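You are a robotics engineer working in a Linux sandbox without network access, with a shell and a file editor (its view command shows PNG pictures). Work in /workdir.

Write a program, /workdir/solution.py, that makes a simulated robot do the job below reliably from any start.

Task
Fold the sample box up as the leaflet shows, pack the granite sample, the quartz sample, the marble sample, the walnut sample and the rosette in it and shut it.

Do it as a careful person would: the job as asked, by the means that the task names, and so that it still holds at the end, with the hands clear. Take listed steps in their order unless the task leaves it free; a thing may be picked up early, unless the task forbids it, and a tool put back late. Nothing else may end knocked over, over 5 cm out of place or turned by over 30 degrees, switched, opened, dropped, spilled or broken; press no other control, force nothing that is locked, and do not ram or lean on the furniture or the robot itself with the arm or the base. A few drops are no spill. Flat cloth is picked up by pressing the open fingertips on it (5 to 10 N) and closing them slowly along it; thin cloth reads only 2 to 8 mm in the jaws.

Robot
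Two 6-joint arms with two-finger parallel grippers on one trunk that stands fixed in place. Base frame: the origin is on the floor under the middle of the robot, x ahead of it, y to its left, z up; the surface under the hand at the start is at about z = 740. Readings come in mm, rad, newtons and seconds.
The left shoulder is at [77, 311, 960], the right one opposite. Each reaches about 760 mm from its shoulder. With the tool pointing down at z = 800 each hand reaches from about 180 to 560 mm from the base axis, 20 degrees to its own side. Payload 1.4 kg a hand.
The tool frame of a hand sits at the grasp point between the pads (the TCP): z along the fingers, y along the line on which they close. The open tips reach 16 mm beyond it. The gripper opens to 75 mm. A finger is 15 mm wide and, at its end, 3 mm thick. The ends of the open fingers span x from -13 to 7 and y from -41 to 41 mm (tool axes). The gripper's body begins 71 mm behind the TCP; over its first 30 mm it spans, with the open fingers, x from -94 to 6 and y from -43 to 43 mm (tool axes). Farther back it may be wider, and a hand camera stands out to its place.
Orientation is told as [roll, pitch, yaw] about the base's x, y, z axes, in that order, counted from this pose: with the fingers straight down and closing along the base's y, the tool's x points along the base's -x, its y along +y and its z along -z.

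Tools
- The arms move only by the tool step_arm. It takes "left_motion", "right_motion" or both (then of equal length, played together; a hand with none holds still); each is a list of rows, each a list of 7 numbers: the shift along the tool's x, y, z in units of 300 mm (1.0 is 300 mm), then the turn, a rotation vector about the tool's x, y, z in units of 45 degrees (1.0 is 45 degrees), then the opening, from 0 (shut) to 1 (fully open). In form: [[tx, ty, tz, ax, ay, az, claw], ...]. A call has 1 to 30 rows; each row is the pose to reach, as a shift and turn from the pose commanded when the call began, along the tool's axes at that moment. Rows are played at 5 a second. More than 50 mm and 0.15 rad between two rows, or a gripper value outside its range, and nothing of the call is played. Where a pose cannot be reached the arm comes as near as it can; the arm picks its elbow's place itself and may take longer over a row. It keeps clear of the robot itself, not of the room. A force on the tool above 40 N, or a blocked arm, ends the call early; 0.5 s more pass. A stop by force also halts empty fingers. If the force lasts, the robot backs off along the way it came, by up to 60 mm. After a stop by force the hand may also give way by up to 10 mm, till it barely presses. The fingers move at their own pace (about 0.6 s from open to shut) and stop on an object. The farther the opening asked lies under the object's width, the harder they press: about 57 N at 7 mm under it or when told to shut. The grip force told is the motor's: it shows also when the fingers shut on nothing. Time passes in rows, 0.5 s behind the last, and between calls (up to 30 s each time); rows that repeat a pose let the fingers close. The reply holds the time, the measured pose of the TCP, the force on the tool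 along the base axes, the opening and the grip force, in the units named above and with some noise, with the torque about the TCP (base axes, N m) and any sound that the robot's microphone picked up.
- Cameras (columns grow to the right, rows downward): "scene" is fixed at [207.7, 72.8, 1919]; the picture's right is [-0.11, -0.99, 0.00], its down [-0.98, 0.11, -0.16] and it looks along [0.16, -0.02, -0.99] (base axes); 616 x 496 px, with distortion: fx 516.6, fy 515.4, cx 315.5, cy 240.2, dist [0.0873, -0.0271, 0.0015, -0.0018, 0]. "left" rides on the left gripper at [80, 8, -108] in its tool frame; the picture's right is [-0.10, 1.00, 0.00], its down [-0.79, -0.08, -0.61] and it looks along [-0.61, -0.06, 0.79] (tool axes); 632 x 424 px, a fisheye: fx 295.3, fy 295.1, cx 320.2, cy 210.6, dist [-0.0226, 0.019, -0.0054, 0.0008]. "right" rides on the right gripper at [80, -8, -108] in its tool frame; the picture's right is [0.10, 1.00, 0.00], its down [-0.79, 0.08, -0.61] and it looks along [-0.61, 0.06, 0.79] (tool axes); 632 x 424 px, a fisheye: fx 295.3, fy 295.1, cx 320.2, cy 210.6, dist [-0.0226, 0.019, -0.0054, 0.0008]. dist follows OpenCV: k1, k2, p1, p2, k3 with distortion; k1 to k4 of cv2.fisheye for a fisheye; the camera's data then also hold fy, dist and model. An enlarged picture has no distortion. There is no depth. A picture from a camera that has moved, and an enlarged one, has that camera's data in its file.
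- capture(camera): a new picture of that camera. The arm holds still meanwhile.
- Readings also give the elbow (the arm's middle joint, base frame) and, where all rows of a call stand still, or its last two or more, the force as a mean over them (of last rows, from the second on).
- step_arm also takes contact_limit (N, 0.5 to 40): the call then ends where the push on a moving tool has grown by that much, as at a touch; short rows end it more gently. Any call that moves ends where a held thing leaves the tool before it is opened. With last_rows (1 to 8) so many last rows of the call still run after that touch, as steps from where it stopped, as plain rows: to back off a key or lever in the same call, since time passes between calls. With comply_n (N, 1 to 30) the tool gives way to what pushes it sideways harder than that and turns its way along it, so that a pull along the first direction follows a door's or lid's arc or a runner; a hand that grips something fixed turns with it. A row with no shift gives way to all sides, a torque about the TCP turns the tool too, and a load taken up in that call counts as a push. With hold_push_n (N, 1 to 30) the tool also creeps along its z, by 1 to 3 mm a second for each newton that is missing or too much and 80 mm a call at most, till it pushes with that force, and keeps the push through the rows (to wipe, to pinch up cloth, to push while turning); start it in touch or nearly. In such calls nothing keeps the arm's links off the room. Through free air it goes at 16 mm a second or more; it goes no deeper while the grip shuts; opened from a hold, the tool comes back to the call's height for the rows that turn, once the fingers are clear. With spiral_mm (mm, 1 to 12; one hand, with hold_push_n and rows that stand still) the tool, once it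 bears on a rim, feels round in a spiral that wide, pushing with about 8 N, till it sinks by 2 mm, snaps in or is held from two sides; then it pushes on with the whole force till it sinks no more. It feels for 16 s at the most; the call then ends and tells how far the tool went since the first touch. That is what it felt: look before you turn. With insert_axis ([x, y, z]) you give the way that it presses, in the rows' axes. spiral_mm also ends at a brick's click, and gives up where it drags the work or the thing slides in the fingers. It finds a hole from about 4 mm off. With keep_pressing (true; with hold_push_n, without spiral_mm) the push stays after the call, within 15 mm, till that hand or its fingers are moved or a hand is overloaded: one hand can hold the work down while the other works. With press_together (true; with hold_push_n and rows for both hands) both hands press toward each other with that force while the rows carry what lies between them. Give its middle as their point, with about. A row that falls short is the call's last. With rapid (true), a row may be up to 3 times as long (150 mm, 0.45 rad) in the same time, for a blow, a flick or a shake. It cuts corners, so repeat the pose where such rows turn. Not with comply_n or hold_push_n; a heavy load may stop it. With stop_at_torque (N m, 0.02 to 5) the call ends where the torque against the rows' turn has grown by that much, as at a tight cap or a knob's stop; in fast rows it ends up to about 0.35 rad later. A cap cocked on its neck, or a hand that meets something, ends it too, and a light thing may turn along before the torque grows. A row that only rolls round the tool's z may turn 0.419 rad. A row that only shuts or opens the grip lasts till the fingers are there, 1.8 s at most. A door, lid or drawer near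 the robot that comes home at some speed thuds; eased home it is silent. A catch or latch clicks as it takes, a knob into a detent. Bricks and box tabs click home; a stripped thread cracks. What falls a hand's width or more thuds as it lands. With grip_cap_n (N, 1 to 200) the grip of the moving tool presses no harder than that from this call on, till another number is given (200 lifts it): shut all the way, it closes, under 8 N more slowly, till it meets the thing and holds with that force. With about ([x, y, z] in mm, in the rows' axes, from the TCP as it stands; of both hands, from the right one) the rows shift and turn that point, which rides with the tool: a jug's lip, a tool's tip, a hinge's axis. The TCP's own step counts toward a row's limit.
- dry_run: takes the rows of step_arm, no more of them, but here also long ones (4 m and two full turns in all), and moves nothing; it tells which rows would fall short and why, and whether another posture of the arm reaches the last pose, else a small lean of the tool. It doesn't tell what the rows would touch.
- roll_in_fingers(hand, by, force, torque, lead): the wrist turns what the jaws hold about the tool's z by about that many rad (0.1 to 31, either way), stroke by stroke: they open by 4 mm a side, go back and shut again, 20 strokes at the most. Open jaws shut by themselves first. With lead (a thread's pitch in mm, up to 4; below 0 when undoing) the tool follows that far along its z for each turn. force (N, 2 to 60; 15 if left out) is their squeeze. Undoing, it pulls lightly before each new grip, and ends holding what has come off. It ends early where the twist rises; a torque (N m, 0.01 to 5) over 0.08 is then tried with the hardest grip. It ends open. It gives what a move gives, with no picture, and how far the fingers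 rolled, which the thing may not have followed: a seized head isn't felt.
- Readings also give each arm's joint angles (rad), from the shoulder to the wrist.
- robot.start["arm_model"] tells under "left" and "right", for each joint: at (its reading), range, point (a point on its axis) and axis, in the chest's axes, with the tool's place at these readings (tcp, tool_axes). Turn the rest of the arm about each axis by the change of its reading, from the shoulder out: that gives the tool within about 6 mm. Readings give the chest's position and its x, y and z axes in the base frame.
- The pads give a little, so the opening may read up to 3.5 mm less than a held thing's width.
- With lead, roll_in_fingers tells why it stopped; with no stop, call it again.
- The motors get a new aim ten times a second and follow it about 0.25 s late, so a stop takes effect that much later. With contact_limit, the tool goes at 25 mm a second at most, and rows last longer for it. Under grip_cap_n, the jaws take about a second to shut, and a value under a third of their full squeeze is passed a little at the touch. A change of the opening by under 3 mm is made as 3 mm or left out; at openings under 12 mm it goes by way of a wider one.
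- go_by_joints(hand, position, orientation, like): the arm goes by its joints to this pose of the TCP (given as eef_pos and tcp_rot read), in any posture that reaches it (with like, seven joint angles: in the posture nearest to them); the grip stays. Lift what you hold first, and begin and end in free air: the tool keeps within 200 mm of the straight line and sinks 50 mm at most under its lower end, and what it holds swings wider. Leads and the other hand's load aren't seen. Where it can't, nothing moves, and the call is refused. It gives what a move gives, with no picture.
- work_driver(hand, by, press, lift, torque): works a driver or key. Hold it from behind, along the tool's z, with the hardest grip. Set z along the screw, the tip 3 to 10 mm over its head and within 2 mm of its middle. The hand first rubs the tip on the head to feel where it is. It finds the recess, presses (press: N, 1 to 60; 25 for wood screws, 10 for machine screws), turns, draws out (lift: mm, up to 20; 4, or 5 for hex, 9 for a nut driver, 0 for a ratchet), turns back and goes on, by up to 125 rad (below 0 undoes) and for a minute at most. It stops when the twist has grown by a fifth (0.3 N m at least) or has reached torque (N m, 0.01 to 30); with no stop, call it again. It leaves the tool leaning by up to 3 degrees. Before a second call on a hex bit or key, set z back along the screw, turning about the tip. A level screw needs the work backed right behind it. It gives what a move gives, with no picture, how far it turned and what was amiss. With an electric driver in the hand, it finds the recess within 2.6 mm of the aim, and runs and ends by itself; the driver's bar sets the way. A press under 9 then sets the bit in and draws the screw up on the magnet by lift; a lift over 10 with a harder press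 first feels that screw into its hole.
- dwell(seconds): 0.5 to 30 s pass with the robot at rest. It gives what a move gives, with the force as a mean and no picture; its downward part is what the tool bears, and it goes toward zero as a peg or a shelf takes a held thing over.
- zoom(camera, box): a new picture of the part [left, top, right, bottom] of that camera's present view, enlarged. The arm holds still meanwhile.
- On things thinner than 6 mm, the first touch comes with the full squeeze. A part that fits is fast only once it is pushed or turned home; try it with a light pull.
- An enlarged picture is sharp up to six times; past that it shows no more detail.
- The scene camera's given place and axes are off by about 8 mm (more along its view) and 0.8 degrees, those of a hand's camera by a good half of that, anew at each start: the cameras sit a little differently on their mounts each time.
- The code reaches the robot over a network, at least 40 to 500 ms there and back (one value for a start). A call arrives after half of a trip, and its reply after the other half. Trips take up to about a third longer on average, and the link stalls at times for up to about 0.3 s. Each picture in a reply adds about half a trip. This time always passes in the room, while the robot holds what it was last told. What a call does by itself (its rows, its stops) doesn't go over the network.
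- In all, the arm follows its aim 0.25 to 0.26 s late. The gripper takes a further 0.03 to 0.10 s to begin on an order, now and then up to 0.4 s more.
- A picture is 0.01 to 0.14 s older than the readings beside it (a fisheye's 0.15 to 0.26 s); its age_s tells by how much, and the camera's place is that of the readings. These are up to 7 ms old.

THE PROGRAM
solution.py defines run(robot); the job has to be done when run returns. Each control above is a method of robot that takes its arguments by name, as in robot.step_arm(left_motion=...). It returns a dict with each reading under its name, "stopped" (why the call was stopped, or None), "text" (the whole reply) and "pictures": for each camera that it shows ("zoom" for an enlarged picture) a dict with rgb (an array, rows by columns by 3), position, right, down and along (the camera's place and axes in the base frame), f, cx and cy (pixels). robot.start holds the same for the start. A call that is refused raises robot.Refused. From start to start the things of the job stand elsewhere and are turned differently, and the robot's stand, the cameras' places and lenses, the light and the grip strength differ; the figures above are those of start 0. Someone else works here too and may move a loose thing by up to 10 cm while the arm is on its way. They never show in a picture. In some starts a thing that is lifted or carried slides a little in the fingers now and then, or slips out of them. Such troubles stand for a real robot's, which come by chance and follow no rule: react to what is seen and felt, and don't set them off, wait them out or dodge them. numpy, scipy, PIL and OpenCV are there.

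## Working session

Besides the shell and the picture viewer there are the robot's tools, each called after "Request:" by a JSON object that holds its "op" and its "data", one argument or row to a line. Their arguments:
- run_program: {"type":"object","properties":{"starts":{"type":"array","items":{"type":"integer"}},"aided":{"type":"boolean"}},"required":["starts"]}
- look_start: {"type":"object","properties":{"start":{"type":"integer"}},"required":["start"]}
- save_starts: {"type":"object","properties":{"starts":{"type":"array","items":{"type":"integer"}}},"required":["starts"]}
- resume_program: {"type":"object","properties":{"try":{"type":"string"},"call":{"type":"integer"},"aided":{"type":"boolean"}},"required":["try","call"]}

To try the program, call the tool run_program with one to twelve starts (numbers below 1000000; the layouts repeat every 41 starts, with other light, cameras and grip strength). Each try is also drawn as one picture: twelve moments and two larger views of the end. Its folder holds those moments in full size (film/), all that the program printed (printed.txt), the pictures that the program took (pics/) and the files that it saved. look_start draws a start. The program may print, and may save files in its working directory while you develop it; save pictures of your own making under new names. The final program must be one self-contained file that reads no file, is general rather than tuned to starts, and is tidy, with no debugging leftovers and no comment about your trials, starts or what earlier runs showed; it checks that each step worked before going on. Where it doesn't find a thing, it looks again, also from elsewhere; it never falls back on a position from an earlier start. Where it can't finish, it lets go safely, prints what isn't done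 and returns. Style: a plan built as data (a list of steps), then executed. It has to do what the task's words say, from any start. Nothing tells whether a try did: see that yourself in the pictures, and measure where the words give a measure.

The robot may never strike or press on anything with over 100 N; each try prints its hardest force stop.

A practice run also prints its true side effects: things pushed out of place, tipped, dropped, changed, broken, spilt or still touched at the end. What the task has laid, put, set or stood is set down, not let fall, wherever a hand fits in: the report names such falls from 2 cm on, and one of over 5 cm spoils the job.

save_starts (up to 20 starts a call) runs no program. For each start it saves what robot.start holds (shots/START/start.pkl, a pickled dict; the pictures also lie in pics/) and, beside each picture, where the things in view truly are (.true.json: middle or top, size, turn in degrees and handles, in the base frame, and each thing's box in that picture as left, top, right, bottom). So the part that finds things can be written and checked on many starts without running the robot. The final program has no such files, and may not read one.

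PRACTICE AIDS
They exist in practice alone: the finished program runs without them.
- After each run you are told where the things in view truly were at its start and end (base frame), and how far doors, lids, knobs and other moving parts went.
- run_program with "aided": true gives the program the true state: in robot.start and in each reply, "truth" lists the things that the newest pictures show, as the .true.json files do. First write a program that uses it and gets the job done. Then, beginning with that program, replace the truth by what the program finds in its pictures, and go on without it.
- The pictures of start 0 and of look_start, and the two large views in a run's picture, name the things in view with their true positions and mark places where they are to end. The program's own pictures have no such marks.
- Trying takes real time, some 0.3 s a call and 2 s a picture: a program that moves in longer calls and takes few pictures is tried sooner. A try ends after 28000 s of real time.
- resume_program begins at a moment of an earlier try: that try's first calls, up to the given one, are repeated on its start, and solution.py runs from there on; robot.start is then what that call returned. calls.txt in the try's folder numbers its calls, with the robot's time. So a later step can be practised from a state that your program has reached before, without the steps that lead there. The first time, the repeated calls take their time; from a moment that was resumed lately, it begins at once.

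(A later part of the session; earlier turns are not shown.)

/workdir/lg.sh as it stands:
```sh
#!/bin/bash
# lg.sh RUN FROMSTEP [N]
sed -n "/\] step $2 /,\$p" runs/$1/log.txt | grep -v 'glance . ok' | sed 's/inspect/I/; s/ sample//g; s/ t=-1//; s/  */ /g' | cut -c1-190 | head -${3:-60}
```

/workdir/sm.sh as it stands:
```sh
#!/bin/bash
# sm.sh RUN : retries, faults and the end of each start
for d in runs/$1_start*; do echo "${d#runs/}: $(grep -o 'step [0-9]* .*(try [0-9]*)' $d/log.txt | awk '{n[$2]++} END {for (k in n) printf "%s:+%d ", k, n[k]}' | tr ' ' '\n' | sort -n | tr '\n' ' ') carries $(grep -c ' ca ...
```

Request:
{"op": "run_program", "data": {
  "starts": [65,66,68,69,70,71,72,73,75,76,77,78],
  "aided": true
}}

```text
start 65: the program ran to its end; ended at 1978 s after 812 calls; force stops 0; side effects: none; picture: runs/114_start65/film.png
truly, at the start (base frame, mm): sample box middle [391.0, -143.0, 741.0], turned 163.0 degrees; granite sample middle [554.0, 64.0, 750.0], turned 174.0 degrees; sample box inside top [390.0, -145.0, 743.0], turned 163.0 degrees; quartz sample middle [483.0, 294.0, 750.0], turned 2.0 degrees; marble sample middle [459.0, 147.0, 750.0], turned 43.0 degrees; walnut sample middle [589.0, 206.0, 749.0], turned 81.0 degrees; rosette middle [260.0, 77.0, 750.0], turned 29.0 degrees; sample box right side middle [274.0, -108.0, 741.0], turned to 0.0 degrees (shut 90.0, open 0.0); sample box right front ear middle [305.0, -5.0, 741.0], turned to -0.0 degrees (shut 90.0, open 0.0); sample box front wall middle [422.0, -41.0, 741.0], turned to -0.0 degrees (shut 90.0, open 0.0); sample box wall top middle [430.0, -13.0, 741.0], turned to -0.0 degrees (shut 90.0, open 0.0); sample box inner wall middle [439.0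, 14.0, 741.0], turned to -0.0 degrees (shut 90.0, open 0.0); sample box right back ear middle [243.0, -210.0, 741.0], turned to 0.0 degrees (shut 90.0, open 0.0); sample box back wall middle [360.0, -246.0, 741.0], turned to -0.0 degrees (shut 90.0, open 0.0); sample box left side middle [508.0, -179.0, 741.0], turned to 0.0 degrees (shut 90.0, open 0.0); sample box left front ear middle [539.0, -76.0, 741.0], turned to -0.0 degrees (shut 90.0, open 0.0)
truly, at the end (base frame, mm): sample box middle [376.0, -21.0, 741.0], turned -139.0 degrees; granite sample middle [444.0, -14.0, 753.0], turned -140.0 degrees; sample box inside top [378.0, -23.0, 743.0], turned -139.0 degrees; quartz sample middle [353.0, -85.0, 753.0], turned -49.0 degrees; marble sample middle [395.0, -46.0, 753.0], turned -49.0 degrees; walnut sample middle [383.0, 27.0, 752.0], turned -139.0 degrees; rosette middle [327.0, -32.0, 753.0], turned 41.0 degrees; sample box right back ear middle [376.0, -125.0, 767.0], turned to 89.4 degrees (shut 90.0, open 0.0); sample box right lid wing middle [309.0, -85.0, 770.0], turned to 89.4 degrees (shut 90.0, open 0.0); sample box right side middle [303.0, -84.0, 767.0], turned to 89.6 degrees (shut 90.0, open 0.0)
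truly, parts that move: sample box right side turns from 90 (shut) to 0 (open) degrees: 0 at the start, 0 to 122 on the way, 89.6 at the end; sample box right front ear turns from 90 (shut) to 0 (open) degrees: -0 at the start, -0 to 110 on the way, 89.6 at the end; sample box front wall turns from 90 (shut) to 0 (open) degrees: -0 at the start, -1.9 to 92.1 on the way, 89.4 at the end; sample box wall top turns from 90 (shut) to 0 (open) degrees: -0 at the start, -4 to 86.7 on the way, 86.6 at the end; sample box inner wall turns from 90 (shut) to 0 (open) degrees: -0 at the start, -0 to 122.9 on the way, 92.6 at the end; sample box right back ear turns from 90 (shut) to 0 (open) degrees: 0 at the start, 0 to 127.5 on the way, 89.4 at the end; sample box back wall turns from 90 (shut) to 0 (open) degrees: -0 at the start, -0.3 to 92 on the way, 87.6 at the end; sample box left side turns from 90 (shut) to 0 (open) degrees: 0 at the start, 0 to 123.4 on the way, 89.6 at the end
The box is folded, packed and shut.

start 66: the program ran to its end; ended at 2027 s after 758 calls; force stops 0; side effects: none; picture: runs/114_start66/film.png
truly, at the start (base frame, mm): sample box middle [511.0, -135.0, 741.0], turned 159.0 degrees; granite sample middle [610.0, 139.0, 750.0], turned -49.0 degrees; sample box inside top [510.0, -136.0, 743.0], turned 159.0 degrees; quartz sample middle [341.0, 273.0, 750.0], turned 99.0 degrees; marble sample middle [404.0, 142.0, 750.0], turned 3.0 degrees; walnut sample middle [508.0, 195.0, 749.0], turned -117.0 degrees; rosette middle [626.0, 302.0, 750.0], turned 175.0 degrees; sample box right side middle [397.0, -91.0, 741.0], turned to 0.0 degrees (shut 90.0, open 0.0); sample box right back ear middle [359.0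, -191.0, 741.0], turned to 0.0 degrees (shut 90.0, open 0.0); sample box right front ear middle [436.0, 9.0, 741.0], turned to -0.0 degrees (shut 90.0, open 0.0); sample box right lid wing middle [331.0, -293.0, 741.0], turned to 0.0 degrees (shut 90.0, open 0.0); sample box back wall middle [473.0, -235.0, 741.0], turned to -0.0 degrees (shut 90.0, open 0.0); sample box front wall middle [549.0, -35.0, 741.0], turned to -0.0 degrees (shut 90.0, open 0.0); sample box lid middle [436.0, -330.0, 741.0], turned to 0.0 degrees (shut 90.0, open 0.0); sample box wall top middle [560.0, -8.0, 741.0], turned to -0.0 degrees (shut 90.0, open 0.0); sample box inner wall middle [570.0, 19.0, 741.0], turned to -0.0 degrees (shut 90.0, open 0.0)
truly, at the end (base frame, mm): sample box middle [346.0, -38.0, 741.0], turned -127.0 degrees; sample box right side middle [287.0, -114.0, 767.0], turned to 89.5 degrees (shut 90.0, open 0.0); sample box right lid wing middle [295.0, -111.0, 772.0], turned to 98.1 degrees (shut 90.0, open 0.0)
truly, parts that move: sample box right side turns from 90 (shut) to 0 (open) degrees: 0 at the start, 0 to 123.1 on the way, 89.5 at the end; sample box right back ear turns from 90 (shut) to 0 (open) degrees: 0 at the start, 0 to 127 on the way, 89.4 at the end; sample box right front ear turns from 90 (shut) to 0 (open) degrees: -0 at the start, -0 to 109.5 on the way, 89.6 at the end; sample box right lid wing turns from 90 (shut) to 0 (open) degrees: 0 at the start, 0 to 165.5 on the way, 98.1 at the end; sample box back wall turns from 90 (shut) to 0 (open) degrees: -0 at the start, -0.4 to 91.4 on the way, 87.6 at the end; sample box front wall turns from 90 (shut) to 0 (open) degrees: -0 at the start, -0.6 to 92.7 on the way, 89.6 at the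 end; sample box lid turns from 90 (shut) to 0 (open) degrees: 0 at the start, -7.1 to 93 on the way, 93 at the end; sample box wall top turns from 90 (shut) to 0 (open) degrees: -0 at the start, -0.5 to 79.7 on the way, 78.5 at the end
The box is folded, packed and shut.

start 68: the program ran to its end; ended at 1768 s after 701 calls; force stops 0; side effects: none; picture: runs/114_start68/film.png
truly, at the start (base frame, mm): sample box middle [440.0, -173.0, 741.0], turned -172.0 degrees; granite sample middle [355.0, 115.0, 750.0], turned -91.0 degrees; sample box inside top [441.0, -175.0, 743.0], turned -172.0 degrees; quartz sample middle [456.0, 159.0, 750.0], turned 99.0 degrees; marble sample middle [493.0, 317.0, 750.0], turned -96.0 degrees; walnut sample middle [619.0, 23.0, 749.0], turned -14.0 degrees; rosette middle [671.0, 132.0, 750.0], turned 8.0 degrees; sample box right front ear middle [305.0, -83.0, 741.0], turned to -0.0 degrees (shut 90.0, open 0.0); sample box right side middle [319.0, -190.0, 741.0], turned to 0.0 degrees (shut 90.0, open 0.0); sample box front wall middle [426.0, -67.0, 741.0], turned to -0.0 degrees (shut 90.0, open 0.0); sample box wall top middle [422.0, -38.0, 741.0], turned to -0.0 degrees (shut 90.0, open 0.0); sample box inner wall middle [418.0, -10.0, 741.0], turned to -0.0 degrees (shut 90.0, open 0.0); sample box right back ear middle [334.0, -296.0, 741.0], turned to 0.0 degrees (shut 90.0, open 0.0); sample box back wall middle [455.0, -279.0, 741.0], turned to -0.0 degrees (shut 90.0, open 0.0); sample box left front ear middle [547.0, -50.0, 741.0], turned to -0.0 degrees (shut 90.0, open 0.0); sample box left side middle [562.0, -156.0, 741.0], turned to 0.0 degrees (shut 90.0, open 0.0)
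truly, at the end (base frame, mm): sample box middle [414.0, -59.0, 741.0], turned -133.0 degrees; granite sample middle [478.0, -38.0, 753.0], turned -132.0 degrees; sample box inside top [415.0, -60.0, 743.0], turned -133.0 degrees; quartz sample middle [401.0, -124.0, 753.0], turned -42.0 degrees; marble sample middle [442.0, -79.0, 753.0], turned -132.0 degrees; walnut sample middle [417.0, -10.0, 752.0], turned -132.0 degrees; rosette middle [368.0, -73.0, 753.0], turned 48.0 degrees; sample box right side middle [348.0, -130.0, 767.0], turned to 89.5 degrees (shut 90.0, open 0.0); sample box right back ear middle [425.0, -162.0, 767.0], turned to 89.4 degrees (shut 90.0, open 0.0); sample box right lid wing middle [355.0, -128.0, 772.0], turned to 92.2 degrees (shut 90.0, open 0.0)
truly, parts that move: sample box right front ear turns from 90 (shut) to 0 (open) degrees: -0 at the start, -0 to 111.6 on the way, 89.6 at the end; sample box right side turns from 90 (shut) to 0 (open) degrees: 0 at the start, 0 to 123.6 on the way, 89.5 at the end; sample box front wall turns from 90 (shut) to 0 (open) degrees: -0 at the start, -0.3 to 97.2 on the way, 89.6 at the end; sample box wall top turns from 90 (shut) to 0 (open) degrees: -0 at the start, -0.4 to 79.6 on the way, 79.1 at the end; sample box inner wall turns from 90 (shut) to 0 (open) degrees: -0 at the start, -0 to 122.8 on the way, 99.9 at the end; sample box right back ear turns from 90 (shut) to 0 (open) degrees: 0 at the start, 0 to 126.2 on the way, 89.4 at the end; sample box back wall turns from 90 (shut) to 0 (open) degrees: -0 at the start, -0.5 to 90.8 on the way, 87.6 at the end; sample box left front ear turns from 90 (shut) to 0 (open) degrees: -0 at the start, -0 to 111.5 on the way, 89.6 at the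 end
The box is folded, packed and shut.

start 69: the program ran to its end; ended at 1618 s after 644 calls; force stops 0; side effects: none; picture: runs/114_start69/film.png
truly, at the start (base frame, mm): sample box middle [414.0, -168.0, 741.0], turned -169.0 degrees; granite sample middle [258.0, 75.0, 750.0], turned -124.0 degrees; sample box inside top [414.0, -170.0, 743.0], turned -169.0 degrees; quartz sample middle [482.0, 96.0, 750.0], turned -68.0 degrees; marble sample middle [575.0, 130.0, 750.0], turned -91.0 degrees; walnut sample middle [356.0, 185.0, 749.0], turned 147.0 degrees; rosette middle [478.0, 190.0, 750.0], turned -149.0 degrees; sample box right front ear middle [274.0, -85.0, 741.0], turned to -0.0 degrees (shut 90.0, open 0.0); sample box front wall middle [394.0, -63.0, 741.0], turned to -0.0 degrees (shut 90.0, open 0.0); sample box wall top middle [389.0, -34.0, 741.0], turned to -0.0 degrees (shut 90.0, open 0.0); sample box inner wall middle [384.0, -7.0, 741.0], turned to -0.0 degrees (shut 90.0, open 0.0); sample box right side middle [294.0, -191.0, 741.0], turned to 0.0 degrees (shut 90.0, open 0.0); sample box left front ear middle [514.0, -40.0, 741.0], turned to -0.0 degrees (shut 90.0, open 0.0); sample box right back ear middle [314.0, -296.0, 741.0], turned to 0.0 degrees (shut 90.0, open 0.0); sample box back wall middle [434.0, -274.0, 741.0], turned to -0.0 degrees (shut 90.0, open 0.0); sample box left side middle [534.0, -146.0, 741.0], turned to 0.0 degrees (shut 90.0, open 0.0)
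truly, at the end (base frame, mm): sample box middle [389.0, -33.0, 741.0], turned -139.0 degrees; sample box inside top [390.0, -34.0, 743.0], turned -139.0 degrees; sample box right back ear middle [390.0, -137.0, 767.0], turned to 89.5 degrees (shut 90.0, open 0.0); sample box right side middle [317.0, -97.0, 767.0], turned to 89.7 degrees (shut 90.0, open 0.0); sample box right lid wing middle [324.0, -97.0, 770.0], turned to 93.2 degrees (shut 90.0, open 0.0)
truly, parts that move: sample box right front ear turns from 90 (shut) to 0 (open) degrees: -0 at the start, -0 to 109.9 on the way, 89.6 at the end; sample box front wall turns from 90 (shut) to 0 (open) degrees: -0 at the start, -0.3 to 92.9 on the way, 89.5 at the end; sample box wall top turns from 90 (shut) to 0 (open) degrees: -0 at the start, -1.2 to 81.3 on the way, 80.8 at the end; sample box inner wall turns from 90 (shut) to 0 (open) degrees: -0 at the start, -0 to 115.7 on the way, 98.2 at the end; sample box right side turns from 90 (shut) to 0 (open) degrees: 0 at the start, 0 to 123.4 on the way, 89.7 at the end; sample box left front ear turns from 90 (shut) to 0 (open) degrees: -0 at the start, -0 to 109.8 on the way, 89.6 at the end; sample box right back ear turns from 90 (shut) to 0 (open) degrees: 0 at the start, 0 to 126.8 on the way, 89.5 at the end; sample box back wall turns from 90 (shut) to 0 (open) degrees: -0 at the start, -0.5 to 90.9 on the way, 87.7 at the end
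The box is folded, packed and shut.

start 70: the program ran to its end; ended at 1950 s after 820 calls; force stops 2, the hardest at 40 N; side effects: none; picture: runs/114_start70/film.png
truly, at the start (base frame, mm): sample box middle [287.0, -222.0, 741.0], turned 155.0 degrees; granite sample middle [250.0, 13.0, 750.0], turned 128.0 degrees; sample box inside top [287.0, -224.0, 743.0], turned 155.0 degrees; quartz sample middle [523.0, 91.0, 750.0], turned 128.0 degrees; marble sample middle [426.0, 39.0, 750.0], turned -83.0 degrees; walnut sample middle [503.0, 197.0, 749.0], turned -60.0 degrees; rosette middle [286.0, 99.0, 750.0], turned 110.0 degrees; sample box front wall middle [332.0, -125.0, 741.0], turned to -0.0 degrees (shut 90.0, open 0.0); sample box wall top middle [345.0, -99.0, 741.0], turned to -0.0 degrees (shut 90.0, open 0.0); sample box inner wall middle [356.0, -73.0, 741.0], turned to -0.0 degrees (shut 90.0, open 0.0); sample box right front ear middle [222.0, -73.0, 741.0], turned to -0.0 degrees (shut 90.0, open 0.0); sample box right side middle [176.0, -171.0, 741.0], turned to 0.0 degrees (shut 90.0, open 0.0); sample box left front ear middle [443.0, -176.0, 741.0], turned to -0.0 degrees (shut 90.0, open 0.0); sample box left side middle [398.0, -273.0, 741.0], turned to 0.0 degrees (shut 90.0, open 0.0); sample box back wall middle [242.0, -319.0, 741.0], turned to -0.0 degrees (shut 90.0, open 0.0); sample box right back ear middle [132.0, -268.0, 741.0], turned to 0.0 degrees (shut 90.0, open 0.0)
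truly, at the end (base frame, mm): sample box middle [394.0, -85.0, 741.0], turned -141.0 degrees; granite sample middle [206.0, 55.0, 750.0], turned 126.0 degrees; sample box right back ear middle [391.0, -189.0, 767.0], turned to 89.5 degrees (shut 90.0, open 0.0); sample box right side middle [319.0, -146.0, 767.0], turned to 89.5 degrees (shut 90.0, open 0.0); sample box right lid wing middle [326.0, -146.0, 771.0], turned to 92.8 degrees (shut 90.0, open 0.0)
truly, parts that move: sample box front wall turns from 90 (shut) to 0 (open) degrees: -0 at the start, -0.1 to 92.9 on the way, 89.6 at the end; sample box wall top turns from 90 (shut) to 0 (open) degrees: -0 at the start, -0.9 to 79.5 on the way, 78 at the end; sample box inner wall turns from 90 (shut) to 0 (open) degrees: -0 at the start, -0 to 122.8 on the way, 101 at the end; sample box right front ear turns from 90 (shut) to 0 (open) degrees: -0 at the start, -0 to 109.8 on the way, 89.6 at the end; sample box right side turns from 90 (shut) to 0 (open) degrees: 0 at the start, 0 to 123.3 on the way, 89.5 at the end; sample box left front ear turns from 90 (shut) to 0 (open) degrees: -0 at the start, -0 to 109.5 on the way, 89.6 at the end; sample box left side turns from 90 (shut) to 0 (open) degrees: 0 at the start, 0 to 123.4 on the way, 89.5 at the end; sample box back wall turns from 90 (shut) to 0 (open) degrees: -0 at the start, -0.3 to 92.3 on the way, 88 at the end
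Not done: pack the granite sample.

start 71: the program ran to its end; ended at 1795 s after 753 calls; force stops 0; side effects: none; picture: runs/114_start71/film.png
truly, at the start (base frame, mm): sample box middle [451.0, -232.0, 741.0], turned -174.0 degrees; granite sample middle [531.0, 184.0, 750.0], turned 176.0 degrees; sample box inside top [451.0, -234.0, 743.0], turned -174.0 degrees; quartz sample middle [592.0, 104.0, 750.0], turned 112.0 degrees; marble sample middle [353.0, 85.0, 750.0], turned -127.0 degrees; walnut sample middle [309.0, 189.0, 749.0], turned 19.0 degrees; rosette middle [469.0, 77.0, 750.0], turned -22.0 degrees; sample box right front ear middle [318.0, -139.0, 741.0], turned to -0.0 degrees (shut 90.0, open 0.0); sample box right side middle [329.0, -246.0, 741.0], turned to 0.0 degrees (shut 90.0, open 0.0); sample box front wall middle [439.0, -126.0, 741.0], turned to -0.0 degrees (shut 90.0, open 0.0); sample box wall top middle [436.0, -97.0, 741.0], turned to -0.0 degrees (shut 90.0, open 0.0); sample box inner wall middle [433.0, -69.0, 741.0], turned to -0.0 degrees (shut 90.0, open 0.0); sample box right back ear middle [341.0, -352.0, 741.0], turned to 0.0 degrees (shut 90.0, open 0.0); sample box left front ear middle [560.0, -112.0, 741.0], turned to -0.0 degrees (shut 90.0, open 0.0); sample box back wall middle [462.0, -339.0, 741.0], turned to -0.0 degrees (shut 90.0, open 0.0); sample box left side middle [572.0, -219.0, 741.0], turned to 0.0 degrees (shut 90.0, open 0.0)
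truly, at the end (base frame, mm): sample box inside top [384.0, -76.0, 743.0], turned -124.0 degrees; sample box right side middle [328.0, -156.0, 767.0], turned to 89.5 degrees (shut 90.0, open 0.0); sample box right lid wing middle [333.0, -153.0, 770.0], turned to 90.4 degrees (shut 90.0, open 0.0); sample box right back ear middle [409.0, -176.0, 767.0], turned to 89.6 degrees (shut 90.0, open 0.0); sample box back wall middle [450.0, -121.0, 767.0], turned to 90.0 degrees (shut 90.0, open 0.0)
truly, parts that move: sample box right front ear turns from 90 (shut) to 0 (open) degrees: -0 at the start, -0 to 109.7 on the way, 89.6 at the end; sample box right side turns from 90 (shut) to 0 (open) degrees: 0 at the start, 0 to 121.6 on the way, 89.5 at the end; sample box front wall turns from 90 (shut) to 0 (open) degrees: -0 at the start, -0.4 to 91 on the way, 89.6 at the end; sample box wall top turns from 90 (shut) to 0 (open) degrees: -0 at the start, -1.2 to 79.9 on the way, 79.2 at the end; sample box inner wall turns from 90 (shut) to 0 (open) degrees: -0 at the start, -0 to 123.3 on the way, 99.9 at the end; sample box right back ear turns from 90 (shut) to 0 (open) degrees: 0 at the start, 0 to 126.7 on the way, 89.6 at the end; sample box left front ear turns from 90 (shut) to 0 (open) degrees: -0 at the start, -0 to 110.2 on the way, 89.6 at the end; sample box back wall turns from 90 (shut) to 0 (open) degrees: -0 at the start, -0.8 to 91.3 on the way, 90 at the end
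The box is folded, packed and shut.

start 72: the program ran to its end; ended at 695 s after 363 calls; force stops 0; side effects: none; picture: runs/114_start72/film.png
truly, at the start (base frame, mm): sample box middle [432.0, -218.0, 741.0], turned 176.0 degrees; granite sample middle [319.0, 12.0, 750.0], turned -13.0 degrees; sample box inside top [432.0, -220.0, 743.0], turned 176.0 degrees; quartz sample middle [605.0, 35.0, 750.0], turned 122.0 degrees; marble sample middle [492.0, 132.0, 750.0], turned -140.0 degrees; walnut sample middle [489.0, 36.0, 749.0], turned -11.0 degrees; rosette middle [328.0, 203.0, 750.0], turned 64.0 degrees; sample box right front ear middle [318.0, -102.0, 741.0], turned to -0.0 degrees (shut 90.0, open 0.0); sample box right side middle [310.0, -209.0, 741.0], turned to 0.0 degrees (shut 90.0, open 0.0); sample box front wall middle [440.0, -111.0, 741.0], turned to -0.0 degrees (shut 90.0, open 0.0); sample box wall top middle [442.0, -82.0, 741.0], turned to -0.0 degrees (shut 90.0, open 0.0); sample box right back ear middle [302.0, -316.0, 741.0], turned to 0.0 degrees (shut 90.0, open 0.0); sample box inner wall middle [444.0, -54.0, 741.0], turned to -0.0 degrees (shut 90.0, open 0.0); sample box back wall middle [424.0, -325.0, 741.0], turned to -0.0 degrees (shut 90.0, open 0.0); sample box left front ear middle [561.0, -120.0, 741.0], turned to -0.0 degrees (shut 90.0, open 0.0); sample box left side middle [554.0, -227.0, 741.0], turned to 0.0 degrees (shut 90.0, open 0.0)
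truly, at the end (base frame, mm): sample box middle [350.0, -349.0, 742.0], turned -94.0 degrees; granite sample middle [455.0, 256.0, 750.0], turned -15.0 degrees; sample box inside top [352.0, -349.0, 743.0], turned -94.0 degrees; quartz sample middle [526.0, 308.0, 750.0], turned 119.0 degrees; marble sample middle [372.0, 312.0, 750.0], turned -141.0 degrees; walnut sample middle [405.0, 161.0, 749.0], turned -11.0 degrees; rosette middle [328.0, 203.0, 750.0], turned 64.0 degrees; sample box right front ear middle [235.0, -447.0, 765.0], turned to -0.0 degrees (shut 90.0, open 0.0); sample box right side middle [342.0, -454.0, 765.0], turned to 69.1 degrees (shut 90.0, open 0.0); sample box front wall middle [243.0, -341.0, 742.0], turned to 0.2 degrees (shut 90.0, open 0.0); sample box wall top middle [214.0, -339.0, 742.0], turned to -0.0 degrees (shut 90.0, open 0.0); sample box inner wall middle [186.0, -337.0, 742.0], turned to -0.0 degrees (shut 90.0, open 0.0); sample box right back ear middle [449.0, -462.0, 765.0], turned to 0.0 degrees (shut 90.0, open 0.0); sample box left front ear middle [250.0, -237.0, 766.0], turned to 0.0 degrees (shut 90.0, open 0.0); sample box left side middle [358.0, -244.0, 766.0], turned to 70.7 degrees (shut 90.0, open 0.0); sample box back wall middle [457.0, -357.0, 742.0], turned to -0.0 degrees (shut 90.0, open 0.0)
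truly, parts that move: sample box right front ear turns from 90 (shut) to 0 (open) degrees: -0 at the start, -0 to -0 on the way, -0 at the end; sample box right side turns from 90 (shut) to 0 (open) degrees: 0 at the start, 0 to 120.5 on the way, 69.1 at the end; sample box front wall turns from 90 (shut) to 0 (open) degrees: -0 at the start, -0 to 0.2 on the way, 0.2 at the end; sample box wall top turns from 90 (shut) to 0 (open) degrees: -0 at the start, -0 to -0 on the way, -0 at the end; sample box right back ear turns from 90 (shut) to 0 (open) degrees: 0 at the start, 0 to 0 on the way, 0 at the end; sample box inner wall turns from 90 (shut) to 0 (open) degrees: -0 at the start, -0 to -0 on the way, -0 at the end; sample box back wall turns from 90 (shut) to 0 (open) degrees: -0 at the start, -0.6 to 0.1 on the way, -0 at the end; sample box left front ear turns from 90 (shut) to 0 (open) degrees: -0 at the start, -0 to -0 on the way, 0 at the end
crease the inner wall: no hand has room for it
crease the inner wall: no hand has room for it
crease the inner wall: no hand has room for it
crease the inner wall: no hand has room for it
crease the inner wall: no hand has room for it
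crease the inner wall: no hand has room for it
crease the inner wall: no hand has room for it
crease the inner wall: no hand has room for it
crease the inner wall: no hand has room for it
crease the inner wall: no hand has room for it
crease the inner wall: no hand has room for it
crease the inner wall: no hand has room for it
Not done: crease the inner wall; crease the right lid wing; crease the right lid wing well; crease the left lid wing; crease the left lid wing well; crease the lid flap; fold the right front ear in; fold the left front ear in; fold the right back ear in; fold the left back ear in; lift the back wall; fold the back wall up; fold the front wall up; roll the inner wall in; press the tabs home; pack the granite sample; pack the quartz sample; pack the marble sample; pack the walnut sample; pack the rosette; shut the lid.

start 73: the program ran to its end; ended at 1798 s after 664 calls; force stops 1, the hardest at 40 N; side effects: none; picture: runs/114_start73/film.png
truly, at the start (base frame, mm): sample box middle [471.0, -106.0, 741.0], turned -175.0 degrees; granite sample middle [292.0, 125.0, 750.0], turned -60.0 degrees; sample box inside top [471.0, -108.0, 743.0], turned -175.0 degrees; quartz sample middle [527.0, 145.0, 750.0], turned -101.0 degrees; marble sample middle [615.0, 224.0, 750.0], turned -26.0 degrees; walnut sample middle [423.0, 176.0, 749.0], turned 54.0 degrees; rosette middle [413.0, 329.0, 750.0], turned -46.0 degrees; sample box right front ear middle [340.0, -9.0, 741.0], turned to -0.0 degrees (shut 90.0, open 0.0); sample box right side middle [349.0, -116.0, 741.0], turned to 0.0 degrees (shut 90.0, open 0.0); sample box front wall middle [462.0, 1.0, 741.0], turned to -0.0 degrees (shut 90.0, open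 0.0); sample box right back ear middle [358.0, -223.0, 741.0], turned to 0.0 degrees (shut 90.0, open 0.0); sample box wall top middle [460.0, 30.0, 741.0], turned to -0.0 degrees (shut 90.0, open 0.0); sample box inner wall middle [457.0, 58.0, 741.0], turned to -0.0 degrees (shut 90.0, open 0.0); sample box back wall middle [480.0, -213.0, 741.0], turned to -0.0 degrees (shut 90.0, open 0.0); sample box right lid wing middle [377.0, -327.0, 741.0], turned to 0.0 degrees (shut 90.0, open 0.0); sample box left front ear middle [584.0, 11.0, 741.0], turned to -0.0 degrees (shut 90.0, open 0.0)
truly, at the end (base frame, mm): sample box middle [350.0, -48.0, 741.0], turned -137.0 degrees; sample box inside top [352.0, -50.0, 743.0], turned -137.0 degrees; sample box right back ear middle [354.0, -152.0, 767.0], turned to 89.6 degrees (shut 90.0, open 0.0); sample box right side middle [280.0, -114.0, 767.0], turned to 89.4 degrees (shut 90.0, open 0.0); sample box right lid wing middle [287.0, -111.0, 770.0], turned to 97.2 degrees (shut 90.0, open 0.0); sample box back wall middle [406.0, -108.0, 767.0], turned to 89.8 degrees (shut 90.0, open 0.0)
truly, parts that move: sample box right front ear turns from 90 (shut) to 0 (open) degrees: -0 at the start, -0 to 109.4 on the way, 89.6 at the end; sample box right side turns from 90 (shut) to 0 (open) degrees: 0 at the start, 0 to 122.6 on the way, 89.4 at the end; sample box front wall turns from 90 (shut) to 0 (open) degrees: -0 at the start, -0.1 to 91.2 on the way, 89.5 at the end; sample box right back ear turns from 90 (shut) to 0 (open) degrees: 0 at the start, 0 to 126.7 on the way, 89.6 at the end; sample box wall top turns from 90 (shut) to 0 (open) degrees: -0 at the start, -0.7 to 80.2 on the way, 80 at the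 end; sample box inner wall turns from 90 (shut) to 0 (open) degrees: -0 at the start, -0 to 122.3 on the way, 99.1 at the end; sample box back wall turns from 90 (shut) to 0 (open) degrees: -0 at the start, -0.5 to 90.6 on the way, 89.8 at the end; sample box right lid wing turns from 90 (shut) to 0 (open) degrees: 0 at the start, 0 to 164.3 on the way, 97.2 at the end
The box is folded, packed and shut.

start 75: the program ran to its end; ended at 1979 s after 826 calls; force stops 0; side effects: none; picture: runs/114_start75/film.png
truly, at the start (base frame, mm): sample box middle [402.0, -235.0, 741.0], turned -158.0 degrees; granite sample middle [349.0, 102.0, 750.0], turned 55.0 degrees; sample box inside top [403.0, -236.0, 743.0], turned -158.0 degrees; quartz sample middle [461.0, 175.0, 750.0], turned 17.0 degrees; marble sample middle [459.0, 69.0, 750.0], turned 81.0 degrees; walnut sample middle [365.0, 202.0, 749.0], turned -138.0 degrees; rosette middle [581.0, 183.0, 750.0], turned -168.0 degrees; sample box wall top middle [351.0, -108.0, 741.0], turned to -0.0 degrees (shut 90.0, open 0.0); sample box inner wall middle [341.0, -82.0, 741.0], turned to -0.0 degrees (shut 90.0, open 0.0); sample box front wall middle [362.0, -135.0, 741.0], turned to -0.0 degrees (shut 90.0, open 0.0); sample box right front ear middle [249.0, -180.0, 741.0], turned to -0.0 degrees (shut 90.0, open 0.0); sample box right side middle [289.0, -280.0, 741.0], turned to 0.0 degrees (shut 90.0, open 0.0); sample box left front ear middle [475.0, -89.0, 741.0], turned to -0.0 degrees (shut 90.0, open 0.0); sample box left side middle [516.0, -189.0, 741.0], turned to 0.0 degrees (shut 90.0, open 0.0); sample box back wall middle [442.0, -334.0, 741.0], turned to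 -0.0 degrees (shut 90.0, open 0.0); sample box right back ear middle [329.0, -379.0, 741.0], turned to 0.0 degrees (shut 90.0, open 0.0)
truly, at the end (base frame, mm): sample box inside top [382.0, -48.0, 743.0], turned -134.0 degrees; sample box right back ear middle [390.0, -151.0, 767.0], turned to 89.6 degrees (shut 90.0, open 0.0); sample box right side middle [314.0, -117.0, 767.0], turned to 89.5 degrees (shut 90.0, open 0.0); sample box right lid wing middle [320.0, -114.0, 770.0], turned to 94.8 degrees (shut 90.0, open 0.0)
truly, parts that move: sample box wall top turns from 90 (shut) to 0 (open) degrees: -0 at the start, -0.4 to 80.2 on the way, 79.3 at the end; sample box inner wall turns from 90 (shut) to 0 (open) degrees: -0 at the start, -0 to 123.3 on the way, 99.7 at the end; sample box front wall turns from 90 (shut) to 0 (open) degrees: -0 at the start, -0.1 to 92.9 on the way, 89.5 at the end; sample box right front ear turns from 90 (shut) to 0 (open) degrees: -0 at the start, -0 to 109.1 on the way, 89.6 at the end; sample box right side turns from 90 (shut) to 0 (open) degrees: 0 at the start, 0 to 121.8 on the way, 89.5 at the end; sample box left front ear turns from 90 (shut) to 0 (open) degrees: -0 at the start, -0 to 109.9 on the way, 89.6 at the end; sample box left side turns from 90 (shut) to 0 (open) degrees: 0 at the start, 0 to 123.7 on the way, 89.5 at the end; sample box back wall turns from 90 (shut) to 0 (open) degrees: -0 at the start, -0.1 to 95.5 on the way, 89.9 at the end
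The box is folded, packed and shut.

start 76: the program ran to its end; ended at 1729 s after 679 calls; force stops 1, the hardest at 65 N; side effects: none; picture: runs/114_start76/film.png
truly, at the start (base frame, mm): sample box middle [461.0, -154.0, 741.0], turned -154.0 degrees; granite sample middle [454.0, 117.0, 750.0], turned 165.0 degrees; sample box inside top [461.0, -155.0, 743.0], turned -154.0 degrees; quartz sample middle [684.0, 137.0, 750.0], turned -4.0 degrees; marble sample middle [565.0, 126.0, 750.0], turned 105.0 degrees; walnut sample middle [584.0, 305.0, 749.0], turned -108.0 degrees; rosette middle [482.0, 259.0, 750.0], turned -136.0 degrees; sample box right front ear middle [304.0, -109.0, 741.0], turned to -0.0 degrees (shut 90.0, open 0.0); sample box right side middle [350.0, -206.0, 741.0], turned to 0.0 degrees (shut 90.0, open 0.0); sample box front wall middle [414.0, -57.0, 741.0], turned to -0.0 degrees (shut 90.0, open 0.0); sample box wall top middle [402.0, -31.0, 741.0], turned to -0.0 degrees (shut 90.0, open 0.0); sample box inner wall middle [390.0, -5.0, 741.0], turned to -0.0 degrees (shut 90.0, open 0.0); sample box right back ear middle [397.0, -303.0, 741.0], turned to 0.0 degrees (shut 90.0, open 0.0); sample box back wall middle [507.0, -251.0, 741.0], turned to -0.0 degrees (shut 90.0, open 0.0); sample box left front ear middle [524.0, -4.0, 741.0], turned to -0.0 degrees (shut 90.0, open 0.0); sample box left side middle [571.0, -101.0, 741.0], turned to 0.0 degrees (shut 90.0, open 0.0)
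truly, at the end (base frame, mm): sample box middle [433.0, -29.0, 741.0], turned -137.0 degrees
truly, parts that move: sample box right front ear turns from 90 (shut) to 0 (open) degrees: -0 at the start, -0 to 111.7 on the way, 89.6 at the end; sample box right side turns from 90 (shut) to 0 (open) degrees: 0 at the start, 0 to 123.6 on the way, 89.6 at the end; sample box front wall turns from 90 (shut) to 0 (open) degrees: -0 at the start, -0.2 to 97.7 on the way, 89.6 at the end; sample box wall top turns from 90 (shut) to 0 (open) degrees: -0 at the start, -0.7 to 80 on the way, 79 at the end; sample box inner wall turns from 90 (shut) to 0 (open) degrees: -0 at the start, -0 to 124.9 on the way, 100 at the end; sample box right back ear turns from 90 (shut) to 0 (open) degrees: 0 at the start, 0 to 127.3 on the way, 89.4 at the end; sample box back wall turns from 90 (shut) to 0 (open) degrees: -0 at the start, -0.5 to 90.4 on the way, 87.5 at the end; sample box left front ear turns from 90 (shut) to 0 (open) degrees: -0 at the start, -0 to 110.4 on the way, 89.6 at the end
The box is folded, packed and shut.

start 77: the program ran to its end; ended at 1794 s after 681 calls; force stops 0; side effects: none; picture: runs/114_start77/film.png
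truly, at the start (base frame, mm): sample box middle [445.0, -253.0, 741.0], turned 174.0 degrees; granite sample middle [451.0, 88.0, 750.0], turned 112.0 degrees; sample box inside top [445.0, -255.0, 743.0], turned 174.0 degrees; quartz sample middle [506.0, 185.0, 750.0], turned -5.0 degrees; marble sample middle [586.0, 80.0, 750.0], turned 92.0 degrees; walnut sample middle [282.0, 198.0, 749.0], turned -131.0 degrees; rosette middle [568.0, -20.0, 750.0], turned -83.0 degrees; sample box right front ear middle [336.0, -133.0, 741.0], turned to -0.0 degrees (shut 90.0, open 0.0); sample box right side middle [323.0, -240.0, 741.0], turned to 0.0 degrees (shut 90.0, open 0.0); sample box front wall middle [457.0, -147.0, 741.0], turned to -0.0 degrees (shut 90.0, open 0.0); sample box right back ear middle [311.0, -346.0, 741.0], turned to 0.0 degrees (shut 90.0, open 0.0); sample box wall top middle [460.0, -118.0, 741.0], turned to -0.0 degrees (shut 90.0, open 0.0); sample box inner wall middle [463.0, -90.0, 741.0], turned to -0.0 degrees (shut 90.0, open 0.0); sample box back wall middle [433.0, -360.0, 741.0], turned to -0.0 degrees (shut 90.0, open 0.0); sample box right lid wing middle [310.0, -452.0, 741.0], turned to 0.0 degrees (shut 90.0, open 0.0); sample box left front ear middle [578.0, -160.0, 741.0], turned to -0.0 degrees (shut 90.0, open 0.0)
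truly, at the end (base frame, mm): sample box right back ear middle [386.0, -101.0, 767.0], turned to 89.4 degrees (shut 90.0, open 0.0)
truly, parts that move: sample box right front ear turns from 90 (shut) to 0 (open) degrees: -0 at the start, -0 to 109 on the way, 89.6 at the end; sample box right side turns from 90 (shut) to 0 (open) degrees: 0 at the start, 0 to 120.9 on the way, 89.5 at the end; sample box front wall turns from 90 (shut) to 0 (open) degrees: -0 at the start, -0.1 to 91.9 on the way, 89.5 at the end; sample box right back ear turns from 90 (shut) to 0 (open) degrees: 0 at the start, 0 to 126.7 on the way, 89.4 at the end; sample box wall top turns from 90 (shut) to 0 (open) degrees: -0 at the start, -0.9 to 81.2 on the way, 80.6 at the end; sample box inner wall turns from 90 (shut) to 0 (open) degrees: -0 at the start, -0 to 123.6 on the way, 98.5 at the end; sample box back wall turns from 90 (shut) to 0 (open) degrees: -0 at the start, -0.4 to 90.8 on the way, 87.6 at the end; sample box right lid wing turns from 90 (shut) to 0 (open) degrees: 0 at the start, 0 to 159.7 on the way, 93.1 at the end
The box is folded, packed and shut.

start 78: the program ran to its end; ended at 1608 s after 711 calls; force stops 0; side effects: none; picture: runs/114_start78/film.png
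truly, at the start (base frame, mm): sample box middle [414.0, -230.0, 741.0], turned 151.0 degrees; granite sample middle [429.0, 104.0, 750.0], turned 15.0 degrees; sample box inside top [413.0, -232.0, 743.0], turned 151.0 degrees; quartz sample middle [412.0, 208.0, 750.0], turned 76.0 degrees; marble sample middle [349.0, 44.0, 750.0], turned 10.0 degrees; walnut sample middle [309.0, 172.0, 749.0], turned 143.0 degrees; rosette middle [562.0, 110.0, 750.0], turned -64.0 degrees; sample box right side middle [307.0, -171.0, 741.0], turned to 0.0 degrees (shut 90.0, open 0.0); sample box right front ear middle [359.0, -77.0, 741.0], turned to -0.0 degrees (shut 90.0, open 0.0); sample box right back ear middle [256.0, -265.0, 741.0], turned to 0.0 degrees (shut 90.0, open 0.0); sample box front wall middle [466.0, -136.0, 741.0], turned to -0.0 degrees (shut 90.0, open 0.0); sample box wall top middle [480.0, -111.0, 741.0], turned to -0.0 degrees (shut 90.0, open 0.0); sample box back wall middle [362.0, -324.0, 741.0], turned to -0.0 degrees (shut 90.0, open 0.0); sample box inner wall middle [493.0, -86.0, 741.0], turned to -0.0 degrees (shut 90.0, open 0.0); sample box right lid wing middle [213.0, -362.0, 741.0], turned to 0.0 degrees (shut 90.0, open 0.0); sample box left side middle [521.0, -289.0, 741.0], turned to 0.0 degrees (shut 90.0, open 0.0)
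truly, at the end (base frame, mm): sample box right lid wing middle [353.0, -91.0, 773.0], turned to 90.2 degrees (shut 90.0, open 0.0); sample box right side middle [347.0, -92.0, 767.0], turned to 89.5 degrees (shut 90.0, open 0.0)
truly, parts that move: sample box right side turns from 90 (shut) to 0 (open) degrees: 0 at the start, 0 to 122.7 on the way, 89.5 at the end; sample box right front ear turns from 90 (shut) to 0 (open) degrees: -0 at the start, -0 to 109.3 on the way, 89.6 at the end; sample box right back ear turns from 90 (shut) to 0 (open) degrees: 0 at the start, 0 to 127.2 on the way, 89.4 at the end; sample box front wall turns from 90 (shut) to 0 (open) degrees: -0 at the start, -0.5 to 94.4 on the way, 89.6 at the end; sample box wall top turns from 90 (shut) to 0 (open) degrees: -0 at the start, -2.3 to 79.7 on the way, 78.3 at the end; sample box back wall turns from 90 (shut) to 0 (open) degrees: -0 at the start, -0.2 to 91 on the way, 87.5 at the end; sample box inner wall turns from 90 (shut) to 0 (open) degrees: -0 at the start, -0 to 124.4 on the way, 100.8 at the end; sample box right lid wing turns from 90 (shut) to 0 (open) degrees: 0 at the start, 0 to 155.6 on the way, 90.2 at the end
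The box is folded, packed and shut.
```

```bash
cd /workdir; ./sm.sh 114; echo; ./lg.sh 114_start72 0 90
```

```text
114_start65: 0:+3 2:+5 6:+4 8:+1 11:+3 14:+2 24:+1 27:+1  carries 7 stops 0 lost 0 |  -0,-0/-0.2 WT=79(87!) IW=100(93!) BW=89 LID=93(94) FLAP=75(86!)
114_start66: 0:+1 2:+1 6:+2 8:+1 10:+1 11:+1 14:+1 20:+1 24:+5 25:+2 28:+1  carries 10 stops 2 lost 0 |  -2,1/-0.7 BW=89 LID=92(93) FLAP=70(87!)
114_start68: 0:+1 2:+5 6:+1 8:+1 9:+1 11:+1 14:+1 27:+1 28:+1  carries 12 stops 1 lost 0 |  0,-4/0.5 BW=87 LID=93(93) FLAP=88(87)
114_start69: 0:+2 2:+1 6:+1 8:+1 11:+1 14:+1 20:+1 21:+1  carries 9 stops 0 lost 0 |  -1,0/1.0 BW=89 LID=94(94) FLAP=72(85!) RBE=82(90!)
114_start70: 0:+2 2:+1 6:+1 8:+1 9:+2 11:+1 14:+2 24:+11 26:+1  carries 16 stops 2 lost 0 |  -0,0/-0.0 BW=88 LID=93(94) FLAP=90(86) RBE=84(90!)
114_start71: 0:+2 2:+2 6:+2 8:+1 11:+1 14:+1 20:+1 25:+1  carries 10 stops 0 lost 0 |  -2,-1/0.0 BW=89 LID=93(92) FLAP=72(88!) RBE=83(90!)
114_start72: 0:+4 2:+3 6:+11  carries 1 stops 0 lost 0 |  1,0/0.2
114_start73: 0:+1 2:+1 6:+1 8:+1 9:+1 10:+1 11:+1 14:+1 20:+1 24:+2  carries 10 stops 2 lost 0 |  -1,0/0.2 BW=89 LID=92(92) FLAP=72(88!) RBE=82(90!)
114_start75: 0:+1 2:+2 6:+1 8:+1 10:+1 11:+3 14:+1 20:+1 21:+1 23:+1  carries 11 stops 25 lost 0 |  -3,2/0.2 BW=90(90) LID=91(92) FLAP=53(88!) RBE=82(90!)
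114_start76: 0:+1 2:+1 6:+1 8:+1 11:+1 14:+1 21:+1 25:+1 26:+3  carries 12 stops 2 lost 0 |  0,-1/0.7 BW=89(88) LID=92(93) FLAP=89(87)
114_start77: 0:+1 2:+1 6:+2 8:+1 9:+2 11:+1 14:+1 21:+1 24:+2 28:+1  carries 9 stops 2 lost 0 |  1,-3/0.2 BW=86 LID=94(94) FLAP=87(86)
114_start78: 0:+3 2:+2 6:+3 8:+1 9:+2 11:+1 14:+1 20:+1  carries 10 stops 4 lost 0 |  -3,-2/-0.0 BW=87 LID=93(92) FLAP=88(87)

[63 cpu=19] step 0 fold the right side up
 begin r Flip(side=1,tilt=0,span=52)
 #73 I x1 box [ 408. -222. 176.] err 3,2/1.0 RS=0(1)
[73 cpu=21] step 0 fold the right side up (try 2)
 begin r Flip(side=1,tilt=0,span=52)
 #83 I x1 box [ 406. -222. 176.] err 2,3/-0.1 RS=6(6)
[83 cpu=23] step 0 fold the right side up (try 3)
 begin r Flip(side=1,tilt=0,span=52)
 #93 I x1 box [ 400. -220. 175.] err -0,2/-0.3 RS=4(5)
[93 cpu=25] step 0 fold the right side up (try 4)
 begin r Flip(side=1,tilt=0,span=52)
 #103 I x1 box [ 399. -219. 175.] err -1,3/-0.2 RS=8(8)
[103 cpu=26] step 0 fold the right side up (try 5)
 begin r Flip(side=1,tilt=0,span=52)
 #113 I x1 box [ 397. -218. 176.] err 0,1/-0.1 RS=16(17)
[113 cpu=28] step 1 fold the right side up
 begin r Bend(top=124,widt=51,side=1,tilt=0,rest=16,stri=0,lean=8,dept=14)
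 #122 I x1 box [ 399. -217. 176.] err 0,2/0.0 RS=66(70)
[122 cpu=30] step 2 fold the left side up
 begin r Flip(side=1,tilt=0,span=52)
 #132 I x1 box [ 395. -215. 176.] err 1,-1/0.2 LS=3
[132 cpu=31] step 2 fold the left side up (try 2)
 begin r Flip(side=1,tilt=0,span=52)
 #142 I x1 box [ 391. -215. 176.] err 1,-2/0.2 LS=4
[142 cpu=33] step 2 fold the left side up (try 3)
 carry r Pinch 78 [ 391. -215. 176.] -> [ 331. -355. -94.]
 #150 I x1 box [ 332. -352. -94.] err 2,-1/0.2
 begin r Flip(side=1,tilt=0,span=52)
 #160 I x1 box [ 330. -353. -94.] err 4,-2/-0.0 LS=11(12)
[160 cpu=39] step 2 fold the left side up (try 4)
 begin r Flip(side=1,tilt=0,span=52)
 #170 I x1 box [ 332. -353. -94.] err 4,-0/-0.1 LS=19(20)
[170 cpu=40] step 3 fold the left side up
 begin r Bend(top=124,widt=51,side=1,tilt=0,rest=19,stri=0,lean=15,dept=16)
 #179 I x1 box [ 334. -353. -94.] err 2,0/0.2 LS=70(71)
[179 cpu=42] step 6 crease the inner wall
 #182 spot gra [-0.7 2. ] err [-2.8 1.6] [319.0, 12.0, 750.0]
 #185 spot gra [-3.6 -4.2] err [-4.4 0.5] [386.0, 142.0, 750.0]
 slide granite (np.float64(129.7200431787204),) True
 #187 spot qua [-2.1 -0.2] err [-4.3 3.7] [605.0, 35.0, 750.0]
 #190 spot qua [ 0.2 -5. ] err [-5.4 0.1] [559.0, 176.0, 750.0]
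 slide quartz (np.float64(155.29786250778983),) True
 #193 spot wal [ 0.3 -1.7] err [-2. 1.5] [489.0, 36.0, 749.0]
 #196 spot wal [3.2 1.1] err [-2.9 1.9] [346.0, 66.0, 749.0]
 slide walnut (np.float64(156.30358506441843),) True
 slide walnut (np.float64(185.92674416528703),) False
 #199 spot mar [-3.2 0.7] err [-3.8 1.1] [492.0, 132.0, 750.0]
 #202 spot mar [ 2.5 -3.5] err [-3.1 0.7] [400.0, 246.0, 750.0]
 slide marble (np.float64(249.4249727549526),) True
 slide walnut (np.float64(185.92674416528703),) False
 #204 spot gra [0.3 3.5] err [-4.1 4.1] [386.0, 142.0, 750.0]
 #207 spot gra [-2.9 -5.4] err [-4.2 1.8] [476.0, 198.0, 750.0]
 slide granite (np.float64(260.2429754294176),) True
 #209 spot wal [-0.3 -2. ] err [-3.2 -0.1] [346.0, 66.0, 749.0]
 #212 spot wal [-0.4 -1.3] err [-4.2 1.2] [379.0, 131.0, 749.0]
 slide walnut (np.float64(185.92674416528703),) True
 FAULT Trouble('no hand has room for it') 
 let go
 #225 I x2 box [ 333. -355. -94.] err 4,-0/0.1
[225 cpu=63] step 6 crease the inner wall (try 2)
 slide walnut (np.float64(249.98699978941238),) False
 #228 spot qua [7.6 1.6] err [2.2 1.7] [559.0, 176.0, 750.0]
 #231 spot qua [-8.8 -5.2] err [-3.7 3.5] [555.0, 209.0, 750.0]
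 slide quartz (np.float64(292.7556028336437),) True
 slide walnut (np.float64(249.98699978941238),) False
 slide granite (np.float64(316.95672790916325),) False
 #233 spot qua [-16.4 1.6] err [-20.1 5.1] [555.0, 209.0, 750.0]
 #236 spot qua [ 16.8 -11.4] err [-4.1 0.7] [526.0, 308.0, 750.0]
 slide quartz (np.float64(329.1740141721107),) True
 slide walnut (np.float64(249.98699978941238),) False
 #238 spot gra [-0.4 2.9] err [-4.6 4.7] [476.0, 198.0, 750.0]
 #241 spot gra [ 0. -5.5] err [-5.2 2.1] [486.0, 234.0, 750.0]
 slide granite (np.float64(316.95672790916325),) True
 #243 spot wal [0. 0.8] err [-4.2 2. ] [379.0, 131.0, 749.0]
 #246 spot wal [-0.2 -1.5] err [-4.2 0.7] [405.0, 161.0, 749.0]
 slide walnut (np.float64(249.98699978941238),) True
 slide walnut (np.float64(279.3306582508635),) False
 slide rosette (np.float64(323.83649767590555),) False
 slide granite (np.float64(353.22686621319104),) False
 #248 spot mar [0.5 1.6] err [-2.6 2.3] [400.0, 246.0, 750.0]
 #251 spot mar [ 3.2 -3.1] err [-3.1 1.2] [372.0, 312.0, 750.0]
 slide marble (np.float64(364.33416006292504),) True
 slide walnut (np.float64(279.3306582508635),) False
 slide rosette (np.float64(323.83649767590555),) False
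 #253 spot gra [ 0.6 -2.7] err [-4.5 -0.6] [486.0, 234.0, 750.0]
 #256 spot gra [ 0.4 -4.7] err [-2.9 -0.6] [455.0, 256.0, 750.0]
 slide granite (np.float64(353.22686621319104),) True
 FAULT Trouble('no hand has room for it') 
 let go
 #269 I x2 box [ 333. -355. -94.] err 4,-0/0.0
```

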